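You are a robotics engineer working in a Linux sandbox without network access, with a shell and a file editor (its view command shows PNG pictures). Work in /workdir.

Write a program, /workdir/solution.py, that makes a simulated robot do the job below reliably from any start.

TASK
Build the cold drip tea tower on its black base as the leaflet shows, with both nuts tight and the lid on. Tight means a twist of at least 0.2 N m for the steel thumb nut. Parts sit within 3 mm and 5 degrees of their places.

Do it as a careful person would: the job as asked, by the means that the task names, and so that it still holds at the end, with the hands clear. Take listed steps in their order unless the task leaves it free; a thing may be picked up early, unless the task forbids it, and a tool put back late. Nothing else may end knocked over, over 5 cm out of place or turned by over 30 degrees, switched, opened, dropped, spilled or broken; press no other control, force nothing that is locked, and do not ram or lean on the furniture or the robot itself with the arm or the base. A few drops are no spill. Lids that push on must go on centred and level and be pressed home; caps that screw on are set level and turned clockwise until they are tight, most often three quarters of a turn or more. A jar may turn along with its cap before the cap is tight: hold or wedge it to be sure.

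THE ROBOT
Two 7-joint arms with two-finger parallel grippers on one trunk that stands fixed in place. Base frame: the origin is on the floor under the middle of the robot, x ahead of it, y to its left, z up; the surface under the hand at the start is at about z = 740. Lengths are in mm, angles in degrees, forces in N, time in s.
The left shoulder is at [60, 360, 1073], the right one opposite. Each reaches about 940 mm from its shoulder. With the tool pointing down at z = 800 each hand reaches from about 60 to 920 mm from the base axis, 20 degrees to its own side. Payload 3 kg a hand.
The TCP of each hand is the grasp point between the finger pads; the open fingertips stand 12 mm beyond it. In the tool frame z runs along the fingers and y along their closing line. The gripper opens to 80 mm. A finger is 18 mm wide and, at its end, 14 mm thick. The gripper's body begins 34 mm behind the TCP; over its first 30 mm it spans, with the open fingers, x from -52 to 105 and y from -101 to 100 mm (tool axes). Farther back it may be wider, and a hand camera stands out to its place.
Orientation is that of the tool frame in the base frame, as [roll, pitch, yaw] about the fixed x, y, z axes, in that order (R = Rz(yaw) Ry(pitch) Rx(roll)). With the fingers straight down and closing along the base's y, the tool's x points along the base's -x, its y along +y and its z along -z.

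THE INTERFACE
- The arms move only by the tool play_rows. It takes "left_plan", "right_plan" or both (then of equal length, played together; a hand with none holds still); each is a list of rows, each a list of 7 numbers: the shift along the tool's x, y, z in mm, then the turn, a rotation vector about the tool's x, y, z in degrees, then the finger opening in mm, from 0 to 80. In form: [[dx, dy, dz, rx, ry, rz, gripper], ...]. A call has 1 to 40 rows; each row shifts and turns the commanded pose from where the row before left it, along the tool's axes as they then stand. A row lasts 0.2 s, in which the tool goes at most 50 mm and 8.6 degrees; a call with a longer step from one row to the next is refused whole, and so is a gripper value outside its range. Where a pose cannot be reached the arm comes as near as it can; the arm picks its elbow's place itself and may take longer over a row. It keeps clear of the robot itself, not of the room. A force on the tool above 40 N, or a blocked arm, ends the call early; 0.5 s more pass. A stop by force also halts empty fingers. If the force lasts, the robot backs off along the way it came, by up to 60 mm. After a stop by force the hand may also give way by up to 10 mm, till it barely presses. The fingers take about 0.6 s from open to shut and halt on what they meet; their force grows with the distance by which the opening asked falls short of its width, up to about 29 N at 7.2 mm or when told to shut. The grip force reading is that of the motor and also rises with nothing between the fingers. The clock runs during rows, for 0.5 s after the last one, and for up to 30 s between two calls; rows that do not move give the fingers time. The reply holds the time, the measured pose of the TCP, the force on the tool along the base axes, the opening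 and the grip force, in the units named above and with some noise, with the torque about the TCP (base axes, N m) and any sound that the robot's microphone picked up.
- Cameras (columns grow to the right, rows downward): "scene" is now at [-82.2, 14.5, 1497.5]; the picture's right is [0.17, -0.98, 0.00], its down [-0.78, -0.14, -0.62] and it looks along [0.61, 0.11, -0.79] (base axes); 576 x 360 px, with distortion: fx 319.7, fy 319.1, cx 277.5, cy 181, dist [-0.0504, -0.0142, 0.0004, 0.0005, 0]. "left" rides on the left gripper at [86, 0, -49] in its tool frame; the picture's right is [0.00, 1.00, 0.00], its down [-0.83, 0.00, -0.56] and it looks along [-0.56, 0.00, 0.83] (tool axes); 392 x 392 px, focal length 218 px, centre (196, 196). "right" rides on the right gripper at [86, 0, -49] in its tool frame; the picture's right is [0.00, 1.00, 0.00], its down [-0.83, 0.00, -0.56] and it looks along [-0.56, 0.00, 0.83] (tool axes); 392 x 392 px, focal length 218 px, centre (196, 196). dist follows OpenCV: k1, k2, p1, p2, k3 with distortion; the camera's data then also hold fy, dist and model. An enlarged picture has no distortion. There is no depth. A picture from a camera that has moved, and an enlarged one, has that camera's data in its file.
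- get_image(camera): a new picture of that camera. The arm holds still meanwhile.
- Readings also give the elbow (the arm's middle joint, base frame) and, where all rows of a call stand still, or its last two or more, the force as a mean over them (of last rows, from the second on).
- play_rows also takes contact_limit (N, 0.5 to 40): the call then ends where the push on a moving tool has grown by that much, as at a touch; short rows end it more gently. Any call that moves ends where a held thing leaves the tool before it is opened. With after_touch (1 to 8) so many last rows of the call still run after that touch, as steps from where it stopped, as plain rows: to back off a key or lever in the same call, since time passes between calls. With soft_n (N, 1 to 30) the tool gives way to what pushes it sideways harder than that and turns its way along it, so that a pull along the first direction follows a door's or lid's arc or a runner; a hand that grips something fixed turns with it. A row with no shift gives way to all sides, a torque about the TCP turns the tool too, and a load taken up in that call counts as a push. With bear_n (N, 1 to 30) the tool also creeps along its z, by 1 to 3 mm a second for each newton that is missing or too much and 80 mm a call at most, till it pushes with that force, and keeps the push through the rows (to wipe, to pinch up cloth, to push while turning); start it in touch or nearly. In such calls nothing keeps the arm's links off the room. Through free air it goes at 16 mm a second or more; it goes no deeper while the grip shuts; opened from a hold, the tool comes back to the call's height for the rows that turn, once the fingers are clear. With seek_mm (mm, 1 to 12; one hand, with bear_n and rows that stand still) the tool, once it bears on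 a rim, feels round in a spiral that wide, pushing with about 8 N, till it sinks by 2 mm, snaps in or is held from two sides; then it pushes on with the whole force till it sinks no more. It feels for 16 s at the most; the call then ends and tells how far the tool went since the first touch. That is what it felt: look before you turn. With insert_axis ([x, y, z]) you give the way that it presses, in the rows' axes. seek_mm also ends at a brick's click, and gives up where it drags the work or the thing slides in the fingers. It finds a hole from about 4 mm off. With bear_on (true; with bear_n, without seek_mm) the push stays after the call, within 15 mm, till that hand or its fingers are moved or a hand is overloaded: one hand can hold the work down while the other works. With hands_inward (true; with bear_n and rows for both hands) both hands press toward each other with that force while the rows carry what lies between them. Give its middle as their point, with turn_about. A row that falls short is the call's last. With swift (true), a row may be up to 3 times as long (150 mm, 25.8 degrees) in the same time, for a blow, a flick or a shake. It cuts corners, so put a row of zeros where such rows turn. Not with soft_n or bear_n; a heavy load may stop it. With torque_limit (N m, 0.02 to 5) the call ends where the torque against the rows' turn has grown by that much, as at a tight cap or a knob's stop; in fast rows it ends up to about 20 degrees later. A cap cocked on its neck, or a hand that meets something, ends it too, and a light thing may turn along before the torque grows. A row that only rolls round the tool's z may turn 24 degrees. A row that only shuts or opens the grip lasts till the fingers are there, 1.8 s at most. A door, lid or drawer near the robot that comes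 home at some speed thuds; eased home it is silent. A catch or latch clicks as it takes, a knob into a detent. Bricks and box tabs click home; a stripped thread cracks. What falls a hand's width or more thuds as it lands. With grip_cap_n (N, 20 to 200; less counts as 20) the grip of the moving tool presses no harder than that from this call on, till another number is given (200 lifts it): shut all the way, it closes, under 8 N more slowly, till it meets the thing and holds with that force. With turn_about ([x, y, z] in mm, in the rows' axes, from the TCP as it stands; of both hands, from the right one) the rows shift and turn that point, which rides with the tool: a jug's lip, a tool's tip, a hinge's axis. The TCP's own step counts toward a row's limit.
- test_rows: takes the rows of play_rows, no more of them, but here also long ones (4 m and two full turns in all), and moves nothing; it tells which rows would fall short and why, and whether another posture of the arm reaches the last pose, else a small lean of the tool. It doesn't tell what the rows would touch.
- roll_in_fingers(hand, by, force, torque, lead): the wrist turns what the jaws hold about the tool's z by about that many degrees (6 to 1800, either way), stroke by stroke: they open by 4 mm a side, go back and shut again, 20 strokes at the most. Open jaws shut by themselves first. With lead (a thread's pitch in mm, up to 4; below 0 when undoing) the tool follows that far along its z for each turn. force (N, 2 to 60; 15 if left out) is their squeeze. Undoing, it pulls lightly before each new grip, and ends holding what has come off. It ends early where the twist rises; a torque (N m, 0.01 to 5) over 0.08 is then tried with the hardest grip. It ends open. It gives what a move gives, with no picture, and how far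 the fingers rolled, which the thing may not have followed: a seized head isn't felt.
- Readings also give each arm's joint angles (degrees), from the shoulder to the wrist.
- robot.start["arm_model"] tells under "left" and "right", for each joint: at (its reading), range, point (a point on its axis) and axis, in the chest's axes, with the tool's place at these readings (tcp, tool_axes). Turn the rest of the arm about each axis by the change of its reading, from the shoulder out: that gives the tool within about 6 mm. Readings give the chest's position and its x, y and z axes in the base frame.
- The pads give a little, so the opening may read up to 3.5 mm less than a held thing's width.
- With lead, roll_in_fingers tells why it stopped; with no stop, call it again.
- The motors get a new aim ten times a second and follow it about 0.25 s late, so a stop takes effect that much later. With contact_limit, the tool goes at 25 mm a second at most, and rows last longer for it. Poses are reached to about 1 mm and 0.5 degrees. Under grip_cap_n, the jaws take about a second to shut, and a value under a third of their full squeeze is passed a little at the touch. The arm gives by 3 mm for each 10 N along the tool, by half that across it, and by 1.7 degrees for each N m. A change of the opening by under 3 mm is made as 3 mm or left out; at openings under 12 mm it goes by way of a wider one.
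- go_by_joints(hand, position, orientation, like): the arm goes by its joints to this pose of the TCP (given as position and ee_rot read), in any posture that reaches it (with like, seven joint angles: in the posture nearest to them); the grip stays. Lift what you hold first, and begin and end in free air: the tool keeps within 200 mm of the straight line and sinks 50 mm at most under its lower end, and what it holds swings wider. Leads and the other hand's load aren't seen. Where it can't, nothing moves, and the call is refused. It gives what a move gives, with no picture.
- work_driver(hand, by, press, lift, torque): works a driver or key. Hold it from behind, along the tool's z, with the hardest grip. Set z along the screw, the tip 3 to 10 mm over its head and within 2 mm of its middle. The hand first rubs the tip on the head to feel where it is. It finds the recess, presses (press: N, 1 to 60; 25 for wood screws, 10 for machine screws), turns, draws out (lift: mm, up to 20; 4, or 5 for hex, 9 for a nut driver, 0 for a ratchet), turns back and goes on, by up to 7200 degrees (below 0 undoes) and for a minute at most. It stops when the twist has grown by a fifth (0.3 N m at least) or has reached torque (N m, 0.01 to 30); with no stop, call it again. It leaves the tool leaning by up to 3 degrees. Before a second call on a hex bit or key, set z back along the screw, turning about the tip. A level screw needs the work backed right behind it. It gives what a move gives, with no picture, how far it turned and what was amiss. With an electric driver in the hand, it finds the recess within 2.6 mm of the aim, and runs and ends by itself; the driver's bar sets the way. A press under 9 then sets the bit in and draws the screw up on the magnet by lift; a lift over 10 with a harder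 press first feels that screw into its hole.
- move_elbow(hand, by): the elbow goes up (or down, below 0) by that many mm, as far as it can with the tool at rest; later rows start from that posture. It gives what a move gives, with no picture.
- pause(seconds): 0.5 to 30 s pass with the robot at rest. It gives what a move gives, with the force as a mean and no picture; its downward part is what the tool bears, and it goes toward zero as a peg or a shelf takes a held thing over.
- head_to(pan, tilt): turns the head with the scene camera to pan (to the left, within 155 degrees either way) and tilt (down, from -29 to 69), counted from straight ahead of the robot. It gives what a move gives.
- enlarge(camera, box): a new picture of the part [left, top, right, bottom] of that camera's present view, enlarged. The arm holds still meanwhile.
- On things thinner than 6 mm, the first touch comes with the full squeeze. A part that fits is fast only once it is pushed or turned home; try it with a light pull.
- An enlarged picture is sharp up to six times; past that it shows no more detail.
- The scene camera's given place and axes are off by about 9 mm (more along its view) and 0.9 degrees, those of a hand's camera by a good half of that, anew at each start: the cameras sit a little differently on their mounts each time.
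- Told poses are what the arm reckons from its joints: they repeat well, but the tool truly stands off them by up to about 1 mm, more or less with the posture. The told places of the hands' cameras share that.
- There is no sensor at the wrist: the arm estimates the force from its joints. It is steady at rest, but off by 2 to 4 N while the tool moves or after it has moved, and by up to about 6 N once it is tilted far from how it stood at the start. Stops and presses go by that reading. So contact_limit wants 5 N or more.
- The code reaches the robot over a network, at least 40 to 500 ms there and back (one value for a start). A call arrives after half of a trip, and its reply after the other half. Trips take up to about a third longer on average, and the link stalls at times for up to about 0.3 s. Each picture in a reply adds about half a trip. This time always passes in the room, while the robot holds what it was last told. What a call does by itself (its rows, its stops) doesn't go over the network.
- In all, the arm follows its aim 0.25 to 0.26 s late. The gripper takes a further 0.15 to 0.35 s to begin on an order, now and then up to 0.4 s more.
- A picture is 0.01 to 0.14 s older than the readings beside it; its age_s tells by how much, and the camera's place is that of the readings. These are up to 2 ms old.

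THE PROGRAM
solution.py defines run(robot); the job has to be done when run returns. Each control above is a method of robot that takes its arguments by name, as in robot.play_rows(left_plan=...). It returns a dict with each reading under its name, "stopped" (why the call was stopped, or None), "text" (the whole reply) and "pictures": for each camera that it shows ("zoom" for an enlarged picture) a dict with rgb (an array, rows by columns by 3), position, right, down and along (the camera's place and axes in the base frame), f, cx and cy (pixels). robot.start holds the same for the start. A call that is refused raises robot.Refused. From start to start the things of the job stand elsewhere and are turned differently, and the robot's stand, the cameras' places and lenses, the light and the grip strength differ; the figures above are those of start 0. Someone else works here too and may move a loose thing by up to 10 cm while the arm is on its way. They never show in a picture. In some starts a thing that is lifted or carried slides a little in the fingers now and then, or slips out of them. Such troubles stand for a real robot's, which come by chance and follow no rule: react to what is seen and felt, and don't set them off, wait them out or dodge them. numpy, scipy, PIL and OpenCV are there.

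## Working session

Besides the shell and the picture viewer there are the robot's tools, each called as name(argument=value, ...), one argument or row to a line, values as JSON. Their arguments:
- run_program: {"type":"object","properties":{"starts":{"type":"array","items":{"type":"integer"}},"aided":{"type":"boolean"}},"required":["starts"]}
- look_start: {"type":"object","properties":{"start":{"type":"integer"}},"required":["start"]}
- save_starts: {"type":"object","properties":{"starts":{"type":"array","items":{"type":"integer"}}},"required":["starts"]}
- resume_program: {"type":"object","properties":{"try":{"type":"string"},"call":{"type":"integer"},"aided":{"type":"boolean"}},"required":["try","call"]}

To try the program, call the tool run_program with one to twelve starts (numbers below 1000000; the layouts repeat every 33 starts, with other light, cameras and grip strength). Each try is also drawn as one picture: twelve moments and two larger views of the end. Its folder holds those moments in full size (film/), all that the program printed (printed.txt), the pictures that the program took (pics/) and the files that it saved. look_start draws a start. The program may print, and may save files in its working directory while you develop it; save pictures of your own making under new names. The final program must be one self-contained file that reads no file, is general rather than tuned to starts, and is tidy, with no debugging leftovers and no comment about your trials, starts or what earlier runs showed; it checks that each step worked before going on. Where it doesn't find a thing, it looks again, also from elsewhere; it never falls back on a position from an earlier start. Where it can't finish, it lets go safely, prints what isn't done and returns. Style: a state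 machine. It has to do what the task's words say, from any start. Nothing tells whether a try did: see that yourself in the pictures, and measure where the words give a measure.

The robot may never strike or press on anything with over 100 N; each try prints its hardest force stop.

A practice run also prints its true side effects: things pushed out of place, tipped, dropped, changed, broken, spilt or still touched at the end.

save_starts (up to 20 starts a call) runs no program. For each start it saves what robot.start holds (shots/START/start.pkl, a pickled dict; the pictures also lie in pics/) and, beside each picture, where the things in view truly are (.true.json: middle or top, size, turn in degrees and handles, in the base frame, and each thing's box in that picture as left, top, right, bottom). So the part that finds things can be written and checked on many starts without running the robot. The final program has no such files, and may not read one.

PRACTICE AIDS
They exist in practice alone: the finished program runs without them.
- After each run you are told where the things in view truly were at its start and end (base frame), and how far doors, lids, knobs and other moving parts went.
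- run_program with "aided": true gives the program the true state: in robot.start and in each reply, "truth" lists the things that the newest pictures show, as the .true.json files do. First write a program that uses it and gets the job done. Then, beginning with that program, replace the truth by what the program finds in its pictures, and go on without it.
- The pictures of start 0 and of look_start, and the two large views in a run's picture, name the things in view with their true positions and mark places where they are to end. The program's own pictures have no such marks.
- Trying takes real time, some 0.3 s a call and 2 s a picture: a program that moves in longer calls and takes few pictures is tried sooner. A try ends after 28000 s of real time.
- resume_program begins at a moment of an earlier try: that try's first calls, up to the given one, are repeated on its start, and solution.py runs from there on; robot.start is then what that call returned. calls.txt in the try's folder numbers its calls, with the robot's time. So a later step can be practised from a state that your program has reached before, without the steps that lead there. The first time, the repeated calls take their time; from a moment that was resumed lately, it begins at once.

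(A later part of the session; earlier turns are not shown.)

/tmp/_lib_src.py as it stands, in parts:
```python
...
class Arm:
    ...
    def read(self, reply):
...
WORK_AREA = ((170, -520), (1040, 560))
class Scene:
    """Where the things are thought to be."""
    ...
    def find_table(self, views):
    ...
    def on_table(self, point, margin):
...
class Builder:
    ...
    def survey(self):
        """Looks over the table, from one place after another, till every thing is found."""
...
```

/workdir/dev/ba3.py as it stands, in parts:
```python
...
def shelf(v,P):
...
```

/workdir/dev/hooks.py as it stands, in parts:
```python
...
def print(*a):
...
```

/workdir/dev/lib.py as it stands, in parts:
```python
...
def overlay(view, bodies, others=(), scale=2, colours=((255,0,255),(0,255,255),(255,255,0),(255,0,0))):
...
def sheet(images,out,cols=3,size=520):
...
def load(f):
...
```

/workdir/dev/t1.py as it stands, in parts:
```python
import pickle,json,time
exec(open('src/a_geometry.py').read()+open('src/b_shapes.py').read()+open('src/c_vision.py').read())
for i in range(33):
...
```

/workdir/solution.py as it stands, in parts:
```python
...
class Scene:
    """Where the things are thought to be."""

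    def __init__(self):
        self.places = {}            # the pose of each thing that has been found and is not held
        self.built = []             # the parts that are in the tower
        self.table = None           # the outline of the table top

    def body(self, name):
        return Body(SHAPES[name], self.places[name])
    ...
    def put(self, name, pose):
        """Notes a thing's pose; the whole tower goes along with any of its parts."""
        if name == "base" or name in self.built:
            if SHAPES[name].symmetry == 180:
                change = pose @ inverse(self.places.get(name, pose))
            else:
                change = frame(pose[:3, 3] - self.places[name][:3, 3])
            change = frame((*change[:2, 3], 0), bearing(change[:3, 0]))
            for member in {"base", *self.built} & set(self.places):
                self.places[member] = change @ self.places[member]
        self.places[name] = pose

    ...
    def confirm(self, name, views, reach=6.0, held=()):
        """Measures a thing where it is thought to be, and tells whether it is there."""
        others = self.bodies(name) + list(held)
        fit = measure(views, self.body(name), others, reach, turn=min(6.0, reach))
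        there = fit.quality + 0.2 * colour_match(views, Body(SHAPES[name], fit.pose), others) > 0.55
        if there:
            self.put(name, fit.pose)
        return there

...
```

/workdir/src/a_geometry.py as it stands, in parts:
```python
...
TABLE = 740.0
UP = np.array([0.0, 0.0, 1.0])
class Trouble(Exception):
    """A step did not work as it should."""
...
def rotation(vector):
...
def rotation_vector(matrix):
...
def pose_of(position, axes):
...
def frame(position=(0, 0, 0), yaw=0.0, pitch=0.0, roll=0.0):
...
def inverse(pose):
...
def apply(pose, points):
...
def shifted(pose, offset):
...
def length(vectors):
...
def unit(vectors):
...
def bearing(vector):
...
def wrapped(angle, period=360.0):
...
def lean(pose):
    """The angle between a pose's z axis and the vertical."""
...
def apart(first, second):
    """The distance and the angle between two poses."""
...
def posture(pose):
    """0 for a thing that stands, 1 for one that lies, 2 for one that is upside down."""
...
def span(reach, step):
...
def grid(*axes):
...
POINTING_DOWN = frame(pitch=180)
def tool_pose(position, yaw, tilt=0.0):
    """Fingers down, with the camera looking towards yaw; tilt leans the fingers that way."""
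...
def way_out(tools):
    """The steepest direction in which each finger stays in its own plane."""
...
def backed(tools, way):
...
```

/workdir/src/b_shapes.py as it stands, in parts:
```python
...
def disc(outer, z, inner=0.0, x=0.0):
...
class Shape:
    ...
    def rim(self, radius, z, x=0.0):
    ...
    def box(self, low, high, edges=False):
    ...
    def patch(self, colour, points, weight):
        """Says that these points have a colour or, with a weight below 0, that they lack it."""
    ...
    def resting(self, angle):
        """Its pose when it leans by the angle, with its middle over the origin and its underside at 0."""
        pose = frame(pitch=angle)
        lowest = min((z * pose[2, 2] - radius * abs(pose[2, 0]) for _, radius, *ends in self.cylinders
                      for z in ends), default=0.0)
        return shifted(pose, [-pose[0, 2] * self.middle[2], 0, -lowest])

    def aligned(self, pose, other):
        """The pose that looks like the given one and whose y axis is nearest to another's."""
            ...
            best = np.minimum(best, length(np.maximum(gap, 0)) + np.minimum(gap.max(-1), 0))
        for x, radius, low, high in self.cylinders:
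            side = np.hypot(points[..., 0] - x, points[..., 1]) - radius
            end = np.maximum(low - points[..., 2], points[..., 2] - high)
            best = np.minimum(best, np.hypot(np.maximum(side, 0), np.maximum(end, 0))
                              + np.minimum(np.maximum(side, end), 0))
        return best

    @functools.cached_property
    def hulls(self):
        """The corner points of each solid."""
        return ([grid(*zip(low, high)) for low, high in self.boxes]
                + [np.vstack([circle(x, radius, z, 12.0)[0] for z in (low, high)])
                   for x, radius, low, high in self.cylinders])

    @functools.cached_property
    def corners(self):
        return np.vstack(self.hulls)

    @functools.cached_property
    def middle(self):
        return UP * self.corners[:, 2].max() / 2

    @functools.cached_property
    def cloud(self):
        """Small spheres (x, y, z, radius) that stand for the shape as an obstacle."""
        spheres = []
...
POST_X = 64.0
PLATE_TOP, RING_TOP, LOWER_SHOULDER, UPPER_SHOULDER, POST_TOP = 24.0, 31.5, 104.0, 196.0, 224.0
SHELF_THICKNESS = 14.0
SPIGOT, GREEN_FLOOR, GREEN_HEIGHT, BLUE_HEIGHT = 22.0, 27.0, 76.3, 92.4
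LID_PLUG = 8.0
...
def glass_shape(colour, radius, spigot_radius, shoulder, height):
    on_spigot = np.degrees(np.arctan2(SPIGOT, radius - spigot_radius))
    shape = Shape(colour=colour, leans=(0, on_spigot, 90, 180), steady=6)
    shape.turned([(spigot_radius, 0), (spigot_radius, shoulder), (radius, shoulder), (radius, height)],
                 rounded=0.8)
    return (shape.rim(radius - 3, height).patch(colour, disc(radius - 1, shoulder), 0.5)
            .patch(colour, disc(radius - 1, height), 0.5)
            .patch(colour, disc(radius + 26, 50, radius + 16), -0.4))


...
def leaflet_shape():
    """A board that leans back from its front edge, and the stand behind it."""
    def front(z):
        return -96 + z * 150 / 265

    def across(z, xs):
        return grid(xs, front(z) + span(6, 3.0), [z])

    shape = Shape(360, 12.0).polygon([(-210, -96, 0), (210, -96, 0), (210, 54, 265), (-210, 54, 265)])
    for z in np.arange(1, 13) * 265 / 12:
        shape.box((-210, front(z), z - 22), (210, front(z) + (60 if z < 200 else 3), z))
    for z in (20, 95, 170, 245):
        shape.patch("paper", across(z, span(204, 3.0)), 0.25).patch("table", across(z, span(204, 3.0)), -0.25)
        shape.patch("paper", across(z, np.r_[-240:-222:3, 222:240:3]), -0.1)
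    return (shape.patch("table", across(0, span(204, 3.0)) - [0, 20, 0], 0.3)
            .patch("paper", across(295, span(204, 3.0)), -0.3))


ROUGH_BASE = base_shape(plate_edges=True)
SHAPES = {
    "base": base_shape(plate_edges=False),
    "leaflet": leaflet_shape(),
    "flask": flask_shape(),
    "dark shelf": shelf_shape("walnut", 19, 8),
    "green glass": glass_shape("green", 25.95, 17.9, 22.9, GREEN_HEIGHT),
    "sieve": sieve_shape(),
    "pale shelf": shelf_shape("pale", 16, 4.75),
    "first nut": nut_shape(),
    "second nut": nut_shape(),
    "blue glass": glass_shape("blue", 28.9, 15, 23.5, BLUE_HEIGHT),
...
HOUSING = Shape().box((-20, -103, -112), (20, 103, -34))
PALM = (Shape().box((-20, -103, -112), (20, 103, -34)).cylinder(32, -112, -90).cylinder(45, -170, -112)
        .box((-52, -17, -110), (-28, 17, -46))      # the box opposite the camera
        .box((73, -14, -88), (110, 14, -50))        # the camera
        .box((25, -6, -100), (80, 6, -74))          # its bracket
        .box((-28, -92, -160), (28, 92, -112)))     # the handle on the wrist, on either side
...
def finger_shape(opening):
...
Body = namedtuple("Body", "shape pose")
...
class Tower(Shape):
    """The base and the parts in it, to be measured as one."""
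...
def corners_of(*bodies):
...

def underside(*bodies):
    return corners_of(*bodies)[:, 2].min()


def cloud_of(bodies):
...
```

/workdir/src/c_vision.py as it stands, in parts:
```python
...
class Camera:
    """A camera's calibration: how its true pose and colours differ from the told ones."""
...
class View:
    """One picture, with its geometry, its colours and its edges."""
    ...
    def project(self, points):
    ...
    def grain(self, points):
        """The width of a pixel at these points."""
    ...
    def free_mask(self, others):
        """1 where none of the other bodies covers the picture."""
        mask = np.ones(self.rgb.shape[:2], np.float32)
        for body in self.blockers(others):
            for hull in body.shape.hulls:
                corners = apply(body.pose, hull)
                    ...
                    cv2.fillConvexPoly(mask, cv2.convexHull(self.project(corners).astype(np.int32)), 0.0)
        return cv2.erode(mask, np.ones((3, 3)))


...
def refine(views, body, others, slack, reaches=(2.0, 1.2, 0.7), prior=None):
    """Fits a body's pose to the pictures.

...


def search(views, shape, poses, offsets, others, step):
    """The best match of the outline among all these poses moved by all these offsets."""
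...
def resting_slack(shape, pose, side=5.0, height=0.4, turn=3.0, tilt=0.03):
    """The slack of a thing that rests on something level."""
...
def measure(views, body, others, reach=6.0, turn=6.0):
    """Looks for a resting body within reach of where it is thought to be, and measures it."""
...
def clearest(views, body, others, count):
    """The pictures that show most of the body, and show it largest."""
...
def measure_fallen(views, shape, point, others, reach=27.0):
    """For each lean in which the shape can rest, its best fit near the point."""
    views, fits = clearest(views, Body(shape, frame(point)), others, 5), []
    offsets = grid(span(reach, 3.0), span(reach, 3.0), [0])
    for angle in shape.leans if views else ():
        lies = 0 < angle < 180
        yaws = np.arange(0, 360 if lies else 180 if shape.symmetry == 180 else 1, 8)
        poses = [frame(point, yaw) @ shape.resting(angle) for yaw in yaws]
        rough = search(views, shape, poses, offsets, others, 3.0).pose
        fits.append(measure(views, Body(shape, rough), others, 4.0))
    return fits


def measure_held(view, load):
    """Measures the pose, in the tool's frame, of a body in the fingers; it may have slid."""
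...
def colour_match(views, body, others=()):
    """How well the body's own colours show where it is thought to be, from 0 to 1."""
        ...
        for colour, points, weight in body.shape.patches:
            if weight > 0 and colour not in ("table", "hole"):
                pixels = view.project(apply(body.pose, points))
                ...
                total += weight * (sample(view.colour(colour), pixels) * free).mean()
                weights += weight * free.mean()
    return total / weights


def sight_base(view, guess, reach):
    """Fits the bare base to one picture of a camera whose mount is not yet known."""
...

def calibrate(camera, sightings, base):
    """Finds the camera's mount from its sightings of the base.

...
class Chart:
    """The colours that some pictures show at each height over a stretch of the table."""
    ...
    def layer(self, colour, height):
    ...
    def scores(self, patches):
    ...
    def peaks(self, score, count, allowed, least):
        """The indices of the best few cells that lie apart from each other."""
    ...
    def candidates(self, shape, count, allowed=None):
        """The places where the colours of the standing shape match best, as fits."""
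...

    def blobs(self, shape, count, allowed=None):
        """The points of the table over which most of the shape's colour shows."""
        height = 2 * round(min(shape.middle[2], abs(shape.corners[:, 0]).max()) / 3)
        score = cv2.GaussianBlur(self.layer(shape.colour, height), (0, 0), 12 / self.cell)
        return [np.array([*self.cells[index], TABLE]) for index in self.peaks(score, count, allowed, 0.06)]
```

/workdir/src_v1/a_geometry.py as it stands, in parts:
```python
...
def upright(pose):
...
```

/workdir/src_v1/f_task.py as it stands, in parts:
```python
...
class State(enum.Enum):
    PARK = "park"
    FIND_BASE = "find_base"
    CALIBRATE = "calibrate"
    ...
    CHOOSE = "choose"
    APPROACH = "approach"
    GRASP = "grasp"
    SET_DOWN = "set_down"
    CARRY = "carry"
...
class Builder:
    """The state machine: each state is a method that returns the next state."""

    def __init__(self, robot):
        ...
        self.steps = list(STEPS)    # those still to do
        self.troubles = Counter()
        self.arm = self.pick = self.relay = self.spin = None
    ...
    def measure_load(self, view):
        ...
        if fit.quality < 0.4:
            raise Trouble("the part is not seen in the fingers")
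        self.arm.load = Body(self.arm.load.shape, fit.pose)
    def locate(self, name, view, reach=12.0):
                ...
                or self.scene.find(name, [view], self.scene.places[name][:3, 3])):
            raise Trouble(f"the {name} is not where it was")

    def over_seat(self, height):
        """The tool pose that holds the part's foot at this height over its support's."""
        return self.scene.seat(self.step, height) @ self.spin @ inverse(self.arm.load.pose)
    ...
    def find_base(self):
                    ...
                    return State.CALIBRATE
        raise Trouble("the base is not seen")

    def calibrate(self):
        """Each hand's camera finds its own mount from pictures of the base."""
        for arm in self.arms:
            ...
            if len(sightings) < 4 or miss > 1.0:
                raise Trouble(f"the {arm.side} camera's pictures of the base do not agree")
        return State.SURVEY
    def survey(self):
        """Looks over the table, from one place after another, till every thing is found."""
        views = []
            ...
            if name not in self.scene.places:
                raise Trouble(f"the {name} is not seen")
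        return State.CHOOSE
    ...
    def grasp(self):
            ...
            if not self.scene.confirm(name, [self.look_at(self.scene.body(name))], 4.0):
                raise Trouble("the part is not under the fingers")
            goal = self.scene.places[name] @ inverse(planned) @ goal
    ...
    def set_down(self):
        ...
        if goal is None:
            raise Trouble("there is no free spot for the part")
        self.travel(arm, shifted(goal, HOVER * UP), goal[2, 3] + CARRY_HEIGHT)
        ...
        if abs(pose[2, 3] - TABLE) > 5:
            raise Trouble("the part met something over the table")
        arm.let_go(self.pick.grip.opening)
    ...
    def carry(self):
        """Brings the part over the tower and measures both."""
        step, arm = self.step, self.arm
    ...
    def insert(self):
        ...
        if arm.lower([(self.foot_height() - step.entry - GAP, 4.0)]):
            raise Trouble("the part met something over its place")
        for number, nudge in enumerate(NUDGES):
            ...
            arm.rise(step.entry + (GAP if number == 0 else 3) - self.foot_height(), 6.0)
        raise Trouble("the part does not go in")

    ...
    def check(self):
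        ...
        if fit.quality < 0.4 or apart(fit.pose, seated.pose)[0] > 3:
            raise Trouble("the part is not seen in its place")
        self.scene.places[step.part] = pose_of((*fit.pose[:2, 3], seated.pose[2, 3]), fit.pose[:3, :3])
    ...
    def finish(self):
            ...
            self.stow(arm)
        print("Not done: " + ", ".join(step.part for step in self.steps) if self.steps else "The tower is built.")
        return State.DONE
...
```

```bash
cd /workdir && cat > dev/t15.py <<'EOF'
exec(open('/workdir/dev/lib.py').read())
ims=[]
for r,name,pt,li in (('010_start3','sieve',(353,32),1),('011_start5','green glass',(904,184),1),('011_start9','blue glass',(410,118),2)):
    fs=sorted(glob.glob(f'runs/{r}/d*survey.pkl'))
    d=load(fs[-1]); others=[Body(SHAPES[n],p) for n,p in d['places'].items() if n!=name]; sh=SHAPES[name]
    views=d['views']
    fits=measure_fallen(views,sh,np.array([*pt,740.]),others); print([round(f.quality,2) for f in fits]); b=Body(sh,fits[li].pose)
    if name=='sieve':
        ch=Chart(views[:8],others,*WORK_AREA); ims.append(np.uint8(np.dstack([ch.layer('edge',14)[::-1,::-1]]*3)*255))
    for v in clearest(views,b,others,3)[:2 if name=='sieve' else 3]:
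        im=overlay(v,[b],others,4); c=apply(b.pose,sh.middle); u=v.project(c)*4; h=int(4*60/v.grain(c))
        ims.append(cv2.getRectSubPix(im,(2*h,2*h),tuple(u.tolist())))
sheet(ims,'v/m.png',3,440)
EOF
python3 dev/t15.py
```

```text
[np.float64(0.21), np.float64(0.46)]
[np.float64(0.15), np.float64(0.48), np.float64(0.27), np.float64(0.16)]
[np.float64(0.18), np.float64(0.21), np.float64(0.58), np.float64(0.17)]
```

View /workdir/v/m.png

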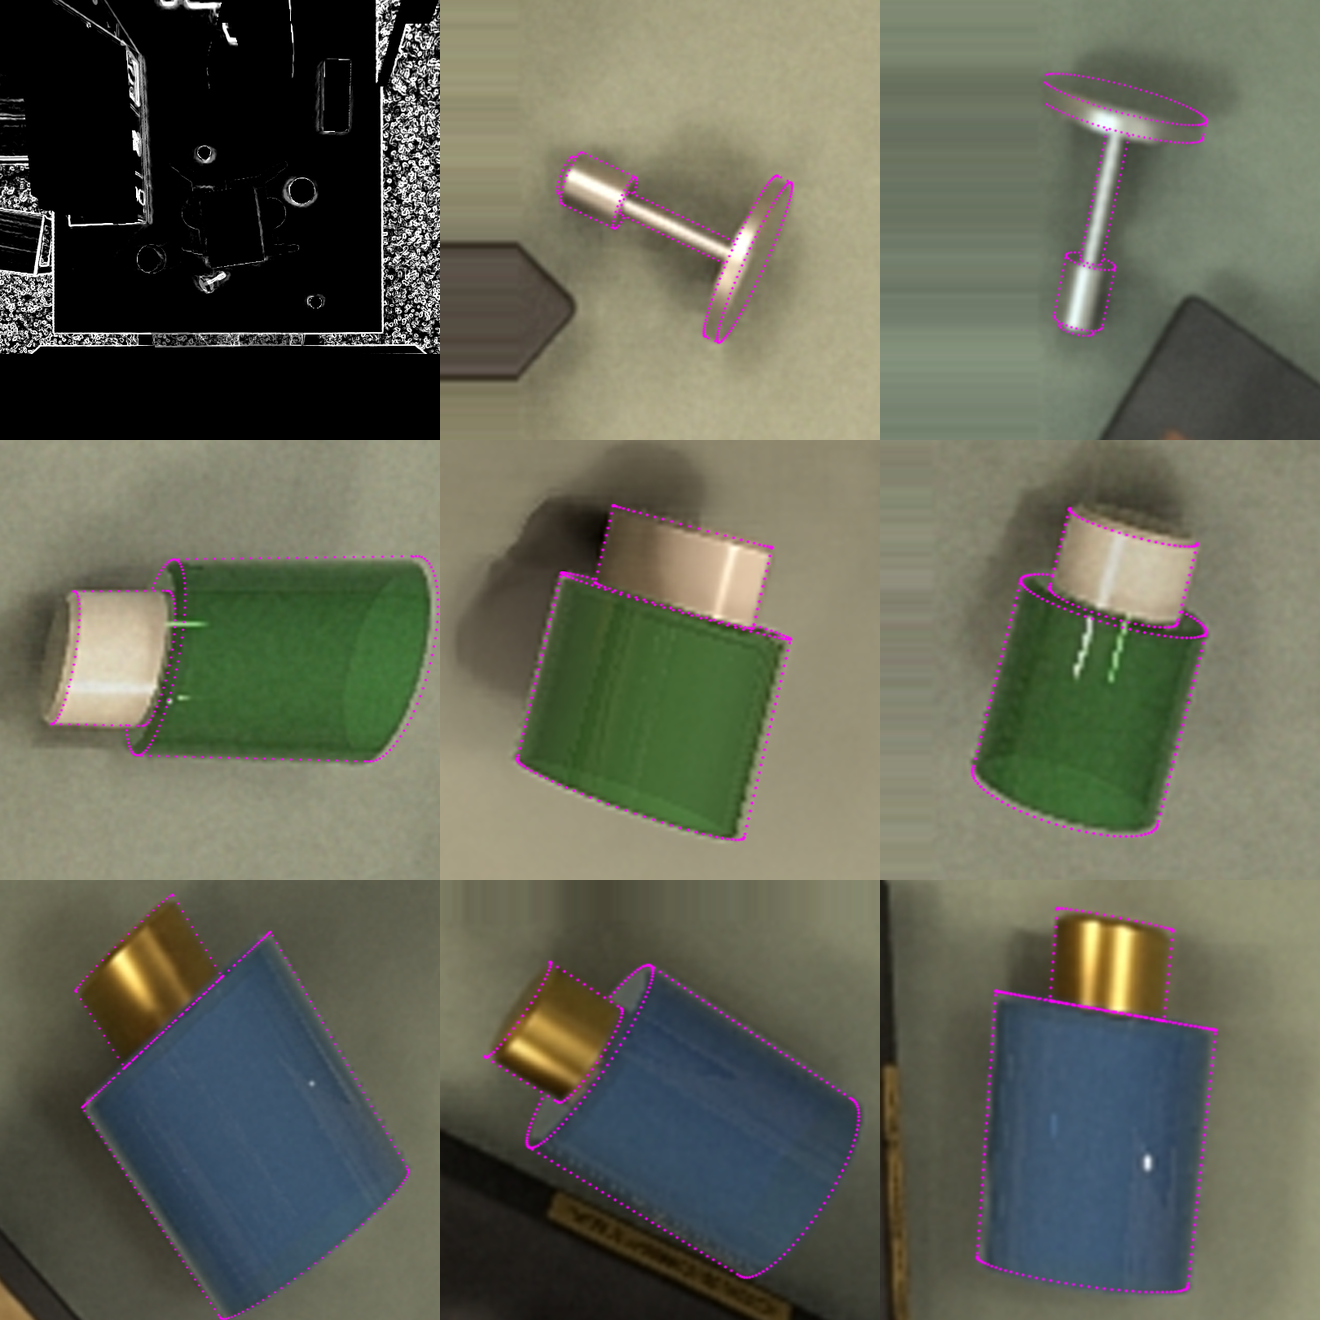

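```bash
cd /workdir && python3 - <<'EOF'
def sub(f, old, new):
    s=open(f).read(); assert s.count(old)==1,(f,old,s.count(old)); open(f,'w').write(s.replace(old,new))
sub('src/b_shapes.py','''    return (shape.rim(radius - 3, height).patch(colour, disc(radius - 1, shoulder), 0.5)
            .patch(colour, disc(radius - 1, height), 0.5)''','''    return (shape.rim(radius - 3, height).patch(colour, disc(radius - 2, shoulder + 6), 0.5)
            .patch(colour, disc(radius - 2, height - 6), 0.5)''')
sub('src/c_vision.py','cv2.erode(mask, np.ones((3, 3)))','cv2.erode(mask, np.ones((7, 7)))')
EOF
cat > dev/t14.py <<'EOF'
exec(open('/workdir/dev/lib.py').read())
ims=[]
for r,name in (('010_start3','sieve'),('011_start5','green glass'),('011_start9','blue glass')):
    fs=sorted(glob.glob(f'runs/{r}/d*survey.pkl'))
    d=load(fs[-1]); odd=[t for t in d['truth'] if t['tilt']>20][0]; print(r,odd['centre'])
    for nv in (8,24):
        views=d['views'][:nv]; others=[Body(SHAPES[n],p) for n,p in d['places'].items() if n!=name]
        t=time.time(); ch=Chart(views,others,*WORK_AREA); sh=SHAPES[name]
        S=Scene(); S.places={n:p for n,p in d['places'].items() if n!=name}; S.find_table(views)
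        ok=np.array([[S.on_table(c,15) for c in row] for row in ch.cells])
        pts=ch.blobs(sh,6 if name=='sieve' else 2,lambda c:ok)
        for p in pts:
            out=[]
            for f in measure_fallen(views,sh,p,others):
                b=Body(sh,f.pose); vs=clearest(views,b,others,3)
                q=[refine([v],b,others,resting_slack(sh,f.pose,1.0,0.7,1.0,0.7),(1.6,1.1,0.7)).quality for v in vs]
                out.append(f'L{lean(f.pose):.0f} q {f.quality:.2f} {np.array(q)} c {colour_match(vs,b,others):.2f}')
            print(nv,p[:2],' | '.join(out))
EOF
python3 dev/t14.py
```

```text
010_start3 [353.0, 32.0, 754.0]
8 [1038.  144.] L0 q 0.26 [0.17 0.37] c 0.00 | L106 q 0.20 [0.15 0.28] c 0.10
8 [1038.   84.] L0 q 0.23 [0.21 0.28] c 0.16 | L106 q 0.29 [0.28 0.32] c 0.01
8 [810. 222.] L0 q 0.25 [0.21 0.21 0.31] c 0.51 | L106 q 0.21 [0.24 0.17 0.11] c 0.05
8 [868. 224.] L0 q 0.18 [0.22 0.16 0.19] c 0.37 | L106 q 0.21 [0.23 0.21 0.16] c 0.24
8 [1032.   48.] L0 q 0.23 [0.23] c 0.05 | L106 q 0.24 [0.23 0.32] c 0.00
8 [692. 218.] L0 q 0.33 [0.4  0.28 0.38] c 0.07 | L106 q 0.40 [0.31 0.48 0.46] c 0.14
24 [1038.  -40.] L0 q 0.23 [0.23] c 0.05 | L106 q 0.25 [0.2  0.68] c 0.01
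24 [1038.  144.] L0 q 0.22 [0.17 0.21 0.16] c 0.00 | L106 q 0.15 [0.22 0.13 0.22] c 0.01
24 [1038.   34.] L0 q 0.16 [0.22 0.22 0.21] c 0.11 | L106 q 0.20 [0.1  0.32 0.24] c 0.02
24 [1038.   82.] L0 q 0.19 [0.19 0.24 0.2 ] c 0.18 | L106 q 0.19 [0.14 0.24 0.2 ] c 0.41
24 [870. 226.] L0 q 0.18 [0.14 0.25 0.19] c 0.31 | L106 q 0.34 [0.37 0.42 0.22] c 0.00
24 [810. 222.] L0 q 0.21 [0.17 0.26 0.26] c 0.37 | L106 q 0.19 [0.27 0.21 0.22] c 0.39
011_start5 [904.0, 184.0, 769.0]
8 [934. 180.] L0 q 0.12 [0.02 0.23] c 0.45 | L70 q 0.60 [0.6  0.62 0.67] c 0.75 | L90 q 0.23 [0.26 0.24 0.35] c 0.51 | L180 q 0.21 [0.13 0.27 0.33] c 0.59
8 [964. 184.] L0 q 0.12 [0.11 0.14] c 0.03 | L70 q 0.17 [0.2  0.14 0.  ] c 0.67 | L90 q 0.25 [0.12 0.38] c 0.36 | L180 q 0.12 [0.07 0.15 0.23] c 0.78
24 [932. 182.] L0 q 0.09 [0.01 0.08 0.17] c 0.38 | L70 q 0.61 [0.68 0.6  0.68] c 0.81 | L90 q 0.21 [0.23 0.27 0.21] c 0.53 | L180 q 0.17 [0.13 0.21 0.21] c 0.56
24 [962. 184.] L0 q 0.11 [0.04 0.15 0.1 ] c 0.06 | L70 q 0.18 [0.11 0.25 0.29] c 0.56 | L90 q 0.18 [0.08 0.26 0.16] c 0.33 | L180 q 0.09 [0.05 0.21 0.04] c 0.25
011_start9 [410.0, 118.0, 769.0]
8 [420. 112.] L0 q 0.12 [0.15 0.07] c 0.59 | L58 q 0.17 [0.18 0.  ] c 0.55 | L90 q 0.51 [0.56 0.  ] c 0.94 | L180 q 0.15 [0.17 0.04] c 0.77
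8 [450. 110.] L0 q 0.12 [0.15 0.07] c 0.59 | L58 q 0.20 [0.19 0.5 ] c 0.60 | L90 q 0.48 [0.5 0.2] c 0.94 | L180 q 0.11 [0.14 0.  ] c 0.71
24 [426. 106.] L0 q 0.15 [0.15 0.23 0.  ] c 0.71 | L58 q 0.20 [0.18 0.22 0.  ] c 0.59 | L90 q 0.57 [0.55 0.6  0.17] c 0.90 | L180 q 0.14 [0.15 0.18 0.04] c 0.78
24 [408. 130.] L0 q 0.13 [0.1  0.23 0.07] c 0.40 | L58 q 0.16 [0.19 0.2  0.03] c 0.55 | L90 q 0.58 [0.53 0.62 0.23] c 0.89 | L180 q 0.12 [0.14 0.16 0.03] c 0.31
```

```bash
cd /workdir && python3 - <<'EOF'
def sub(f, old, new):
    s=open(f).read(); assert s.count(old)==1,(f,old,s.count(old)); open(f,'w').write(s.replace(old,new))
sub('src/b_shapes.py','''            .patch(colour, disc(radius - 2, height - 6), 0.5)''','''            .patch(colour, disc(radius - 2, height - 6), 0.5).patch("table", disc(8, SPIGOT / 2), -0.5)''')
sub('src/b_shapes.py','''    for z in np.arange(1, 13) * 265 / 12:''','''    shape.box((-214, -100, -1), (214, 96, -0.5))
    for z in np.arange(1, 13) * 265 / 12:''')
sub('src/c_vision.py','''            if weight > 0 and colour not in ("table", "hole"):''','''            if colour != "hole" and (weight > 0) != (colour == "table"):''')
sub('src/c_vision.py','''                weights += weight * free.mean()''','''                weights += max(weight, 0) * free.mean()''')
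sub('src/c_vision.py','''clearest(views, Body(shape, frame(point)), others, 5), []''','''clearest(views, Body(shape, frame(point)), others, 4), []''')
sub('src/c_vision.py','''    def blobs(self, shape, count, allowed=None):
        """The points of the table over which most of the shape's colour shows."""
        height = 2 * round(min(shape.middle[2], abs(shape.corners[:, 0]).max()) / 3)
        score = cv2.GaussianBlur(self.layer(shape.colour, height), (0, 0), 12 / self.cell)
        return [np.array([*self.cells[index], TABLE]) for index in self.peaks(score, count, allowed, 0.06)]
''','''    def blobs(self, shape, count, allowed=None):
        """The points of the table where the shape's colour shows, with bare table around it."""
        radius = length(shape.corners - shape.middle).max()
        height = min(shape.middle[2], abs(shape.corners[:, 0]).max()) * 0.7
        inside = self.scores([(shape.colour, disc(0.7 * radius, height), 1.0)])
        around = self.scores([("table", disc(radius + 25, height, radius + 10), 1.0)])
        return [np.array([*self.cells[index], TABLE])
                for index in self.peaks(inside * (0.1 + around), count, allowed, 0.03)]
''')
EOF
sed -i 's/q=\[refine.*/q=[]/' dev/t14.py; python3 dev/t14.py
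```

```text
010_start3 [353.0, 32.0, 754.0]
8 [344.  46.] L0 q 0.27 [] c 0.14 | L106 q 0.51 [] c 0.21
8 [356.  18.] L0 q 0.23 [] c 0.23 | L106 q 0.51 [] c 0.21
8 [870. 210.] L0 q 0.18 [] c 0.60 | L106 q 0.23 [] c 0.00
8 [1026.   82.] L0 q 0.25 [] c 0.17 | L106 q 0.29 [] c 0.01
8 [828. 206.] L0 q 0.14 [] c 0.40 | L106 q 0.24 [] c 0.07
8 [1022.  144.] L0 q 0.16 [] c 0.00 | L106 q 0.20 [] c 0.10
24 [940. -48.] L0 q 0.24 [] c 0.00 | L106 q 0.25 [] c 0.00
24 [342.  46.] L0 q 0.15 [] c 0.14 | L106 q 0.49 [] c 0.19
24 [940. -18.] L0 q 0.28 [] c 0.00 | L106 q 0.17 [] c 0.00
24 [966. -64.] L0 q 0.22 [] c 0.00 | L106 q 0.29 [] c 0.00
24 [872. 212.] L0 q 0.18 [] c 0.50 | L106 q 0.24 [] c 0.47
24 [354.  18.] L0 q 0.22 [] c 0.10 | L106 q 0.49 [] c 0.19
011_start5 [904.0, 184.0, 769.0]
8 [934. 184.] L0 q 0.09 [] c 0.67 | L70 q 0.60 [] c 0.72 | L90 q 0.25 [] c 0.51 | L180 q 0.23 [] c 0.59
8 [964. 184.] L0 q 0.12 [] c -0.24 | L70 q 0.17 [] c 0.33 | L90 q 0.25 [] c 0.36 | L180 q 0.12 [] c 0.62
24 [930. 184.] L0 q 0.09 [] c 0.03 | L70 q 0.60 [] c 0.79 | L90 q 0.24 [] c 0.51 | L180 q 0.17 [] c 0.53
24 [960. 182.] L0 q 0.11 [] c -0.27 | L70 q 0.17 [] c 0.23 | L90 q 0.20 [] c 0.46 | L180 q 0.08 [] c -0.25
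011_start9 [410.0, 118.0, 769.0]
8 [424. 118.] L0 q 0.12 [] c 0.59 | L58 q 0.17 [] c 0.55 | L90 q 0.51 [] c 0.94 | L180 q 0.15 [] c 0.45
8 [394. 122.] L0 q 0.18 [] c 0.42 | L58 q 0.17 [] c 0.55 | L90 q 0.51 [] c 0.94 | L180 q 0.21 [] c 0.09
24 [424. 116.] L0 q 0.17 [] c 0.36 | L58 q 0.11 [] c 0.64 | L90 q 0.56 [] c 0.90 | L180 q 0.12 [] c 0.34
24 [422. 146.] L0 q 0.09 [] c 0.43 | L58 q 0.26 [] c 0.75 | L90 q 0.58 [] c 0.89 | L180 q 0.12 [] c 0.33
```

```bash
cd /workdir && python3 - <<'EOF'
def sub(f, old, new):
    s=open(f).read(); assert s.count(old)==1,(f,old,s.count(old)); open(f,'w').write(s.replace(old,new))
sub('src/c_vision.py','''    """For each lean in which the shape can rest, its best fit near the point."""
    views, fits = clearest(views, Body(shape, frame(point)), others, 4), []
    offsets = grid(span(reach, 3.0), span(reach, 3.0), [0])
    for angle in shape.leans if views else ():
        lies = 0 < angle < 180
        yaws = np.arange(0, 360 if lies else 180 if shape.symmetry == 180 else 1, 8)
        poses = [frame(point, yaw) @ shape.resting(angle) for yaw in yaws]
        rough = search(views, shape, poses, offsets, others, 3.0).pose
        fits.append(measure(views, Body(shape, rough), others, 4.0))
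    return fits
''','''    """For each way in which the shape can rest, its best fit near the point."""
    views, fits = clearest(views, Body(shape, frame(point)), others, 4), []
    offsets = grid(span(reach, 3.0), span(reach, 3.0), [0])
    for angle in shape.leans if views else ():
        lies = 0 < angle < 180
        yaws = np.arange(0, 180, 7.5) if lies or shape.symmetry == 180 else [0.0]
        for flip in (0, 180) if lies else (0,):
            poses = [frame(point, flip + yaw) @ shape.resting(angle) for yaw in yaws]
            rough = search(views, shape, poses, offsets, others, 3.0).pose
            fits.append(measure(views, Body(shape, rough), others, 4.0))
    return fits
''')
sub('src/b_shapes.py','''def underside(*bodies):
    return corners_of(*bodies)[:, 2].min()
''','''def lowest(poses, corners):
    """For each pose, the height of the lowest of the corners that ride on it."""
    return (poses[..., 2, :3] @ corners.T).min(-1) + poses[..., 2, 3]
''')
sub('src/b_shapes.py','''        lowest = min((z * pose[2, 2] - radius * abs(pose[2, 0]) for _, radius, *ends in self.cylinders
                      for z in ends), default=0.0)
        return shifted(pose, [-pose[0, 2] * self.middle[2], 0, -lowest])''','''        underside = min((z * pose[2, 2] - radius * abs(pose[2, 0]) for _, radius, *ends in self.cylinders
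                         for z in ends), default=0.0)
        return shifted(pose, [-pose[0, 2] * self.middle[2], 0, -underside])''')
sub('src/b_shapes.py','''    @functools.cached_property
    def cloud(self):''','''    @functools.cached_property
    def radius(self):
        return length(self.corners - self.middle).max()

    @functools.cached_property
    def spins(self):
        """Turns about its own axis that leave it alike."""
        return np.array([frame(yaw=yaw) for yaw in range(0, 360, self.symmetry or 10)])

    @functools.cached_property
    def cloud(self):''')
sub('src/c_vision.py','''        radius = length(shape.corners - shape.middle).max()
        height = min(shape.middle[2], abs(shape.corners[:, 0]).max()) * 0.7
        inside = self.scores([(shape.colour, disc(0.7 * radius, height), 1.0)])
        around = self.scores([("table", disc(radius + 25, height, radius + 10), 1.0)])''','''        height = min(shape.middle[2], abs(shape.corners[:, 0]).max()) * 0.7
        inside = self.scores([(shape.colour, disc(0.7 * shape.radius, height), 1.0)])
        around = self.scores([("table", disc(shape.radius + 25, height, shape.radius + 10), 1.0)])''')
EOF
cat > src/d_arm.py <<'EOF'
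# ---------------------------------------------------------------------------------------------
# The arms
# ---------------------------------------------------------------------------------------------

CAMERA_MOUNT = frame((86.0, 0.0, -49.2), yaw=90.0, roll=-34.17)
CAMERA_FOCAL, CAMERA_SIZE = 218.3, 392
ELBOW_STRAIGHT = 27.0
TOUCH = 6.0                 # the force, in N, that counts as a touch
ROOM = 22.0                 # the gap that a travelling arm keeps where it can
# Spheres that cover the forearm: how far back from the wrist, how far aside, and the radius.
FOREARM = ((0, -8, 50), (0, 25, 50), (0, 60, 51), (0, 92, 50), (45, 92, 48), (90, 85, 46), (135, 70, 48),
           (175, 40, 58), (215, 15, 62), (255, 0, 62), (300, 0, 62), (345, 0, 62))

Leg = namedtuple("Leg", "stops gap")


class Chain:
    """An arm's joints: which poses it reaches, and where its links then are."""

    def __init__(self, start, side):
        model = start["arm_model"][side]
        chest = pose_of(start["chest position"], np.transpose(start["chest axes"]))
        self.points = apply(chest, model["point"])
        self.axes = unit(np.array(model["axis"]) @ chest[:3, :3].T)
        self.tool = chest @ pose_of(model["tcp"], np.transpose(model["tool_axes"]))
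        self.at, self.limits = np.array(model["at"]), np.array(model["range"], float)
        self.limits[3, 0] = ELBOW_STRAIGHT + 3
        self.shoulder, self.sense = self.points[0], np.sign(self.axes[0, 2])
        self.middle_twist = -self.sense * self.limits[6].mean()

    def forward(self, joints):
        """The tool's poses, and each joint's point and axis."""
        turn, shift = np.tile(np.eye(3), (len(joints), 1, 1)), np.zeros((len(joints), 3))
        points, axes = [], []
        for point, axis, angle in zip(self.points, self.axes, (joints - self.at).T):
            points.append(turn @ point + shift)
            axes.append(turn @ axis)
            turn = turn @ rotation(angle[:, None] * axis)
            shift = points[-1] - turn @ point
        return pose_of(shift, turn) @ self.tool, np.stack(points, 1), np.stack(axes, 1)

    def coordinates(self, poses):
        """Tool poses as bearing, radius and height from the shoulder, wrist twist and two leans."""
        offset = poses[:, :3, 3] - self.shoulder
        azimuth = np.degrees(np.arctan2(offset[:, 1], offset[:, 0]))
        turn = poses[:, :3, :3] @ POINTING_DOWN[:3, :3].T
        leans = unit(np.cross(turn[:, 2], UP)) * np.degrees(np.arccos(np.clip(turn[:, 2, 2:], -1, 1)))
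        level = turn @ rotation(-leans)
        yaw = np.degrees(np.arctan2(level[:, 1, 0], level[:, 0, 0]))
        twist = self.middle_twist + wrapped(yaw - azimuth - self.middle_twist)
        return np.column_stack([azimuth, length(offset[:, :2]), poses[:, 2, 3], twist, leans[:, :2]])

    def poses(self, coordinates):
        azimuth, radius, z, twist, lean_x, lean_y = np.transpose(coordinates)
        x = self.shoulder[0] + radius * np.cos(np.radians(azimuth))
        y = self.shoulder[1] + radius * np.sin(np.radians(azimuth))
        turn = rotation((azimuth + twist)[:, None] * UP) @ rotation(np.column_stack([lean_x, lean_y, 0 * z]))
        return pose_of(np.column_stack([x, y, z]), turn @ POINTING_DOWN[:3, :3])

    def between(self, first, last, pace):
        """Tool poses, one for each row, that lead from one pose to another and come to rest."""
        start, end = self.coordinates(np.array([first, last]))
        change = end - start
        way = length(np.array([np.radians(change[0]) * max(start[1], end[1]), change[1], change[2]]))
        turn = abs(change[0] + change[3]) + length(change[4:])
        count = int(1.5 * max(way / pace, turn / 8)) + 1
        time = np.minimum(np.arange(1, count + 2)[:, None] / count, 1)
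        return self.poses(start + time ** 2 * (3 - 2 * time) * change)

    def solve(self, poses):
        """Joint angles with the elbow up, and how far they are from their limits (below 0: beyond)."""
        coordinates, free = self.coordinates(poses), [0, 1, 3, 4, 5, 6]
        joints = np.tile([0.0, 10.0, 0.0, 110.0, 0.0, 60.0, 0.0], (len(poses), 1))
        joints[:, 0], joints[:, 6] = self.sense * coordinates[:, 0], -self.sense * coordinates[:, 3]
        for _ in range(16):
            tools, points, axes = self.forward(joints)
            turn = rotation_vector(poses[:, :3, :3] @ tools[:, :3, :3].transpose(0, 2, 1))
            error = np.hstack([poses[:, :3, 3] - tools[:, :3, 3], 200 * np.radians(turn)])
            change = np.concatenate([np.cross(axes, tools[:, None, :3, 3] - points), 200 * axes], 2)[:, free]
            normal = change @ change.transpose(0, 2, 1) + 20 * np.eye(6)
            step = np.degrees(np.linalg.solve(normal, change @ error[..., None])[..., 0])
            joints[:, free] += step / np.maximum(1, abs(step).max(1, keepdims=True) / 25)
            joints[:, 3] = np.maximum(joints[:, 3], ELBOW_STRAIGHT + 2)
        ease = np.minimum(joints - self.limits[:, 0], self.limits[:, 1] - joints).min(1)
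        return joints, np.where(length(error) < 1, ease, -length(error))

    def spheres(self, joints):
        """The tool's poses, and spheres (x, y, z, radius) that cover the arm from elbow to wrist."""
        tools, points, axes = self.forward(joints)
        elbow, wrist, inwards = points[:, 3], points[:, 4], self.sense * axes[:, 5]
        forearm = unit(axes[:, 4] * np.sign(((elbow - wrist) * axes[:, 4]).sum(1, keepdims=True)))
        balls = [(wrist + back * forearm + aside * inwards, radius) for back, aside, radius in FOREARM]
        balls += [(elbow, 85)] + [(tools[:, :3, 3] - back * tools[:, :3, 2], 48) for back in (180, 210, 245)]
        balls.append(((balls[0][0] + balls[-2][0]) / 2, 48))
        balls = [np.column_stack([centre, np.full(len(centre), radius)]) for centre, radius in balls]
        return tools, np.stack(balls, 1)

    def cloud(self, joints):
        """The arm and its hand in one posture, as an obstacle to the other arm."""
        tools, balls = self.spheres(joints[None])
        column = [[*self.shoulder - drop * UP, 100] for drop in range(0, 350, 70)]
        return np.vstack([balls[0], cloud_of([Body(PALM, tools[0])]), column])

    def gaps(self, joints, cloud, opening, load=None):
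        """For each posture, the least gap to the cloud and, but for the fingers, to the table."""
        gaps = []
        for pose, balls in zip(*self.spheres(joints)):
            local = apply(inverse(pose), cloud[:, :3])
            near = length(local - [0, 0, -50]) < 220 + cloud[:, 3]
            local, radii = local[near], cloud[near, 3]
            high = cloud[cloud[:, 2] + cloud[:, 3] > balls[:, 2].min() - 120]
            found = [lowest(pose, PALM.corners) - TABLE, PALM.distance(local) - radii,
                     finger_shape(round(opening)).distance(local) - radii,
                     length(high[:, None, :3] - balls[:, :3]) - high[:, 3:] - balls[:, 3]]
            if load:
                found += [load.shape.distance(apply(inverse(load.pose), local)) - radii,
                          lowest(pose, corners_of(load)) - TABLE]
            gaps.append(min(values.min(initial=60) for values in found))
        return np.array(gaps)


class Arm:
    """One arm with its gripper and its camera."""

    def __init__(self, robot, side):
        self.robot, self.side = robot, side
        self.chain, self.camera = Chain(robot.start, side), Camera()
        self.outwards = np.sign(self.chain.shoulder[1])
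        self.home = tool_pose((330, 520 * self.outwards, 1150), 0)
        self.stowed = self.chain.cloud(self.chain.solve(self.home[None])[0][0])
        self.opening = 80.0         # the commanded opening
        self.load = None            # the held body, in the tool's frame
        self.read(robot.start)
        self.aim = self.pose        # the commanded pose, from which rows are counted

    def read(self, reply):
        self.reply, self.stopped = reply, reply.get("stopped")
        self.pose = frame(reply[self.side + "_position"], *reply[self.side + "_ee_rot"][::-1])
        self.width = reply[self.side + "_gripper_width"]
        self.joints = np.array(reply[self.side + "_joint angles"])

    def check_load(self):
        if self.load and (self.width < self.opening + 3 or "left the tool" in (self.stopped or "")):
            self.load = None
            raise Trouble("the part has left the fingers")

    @property
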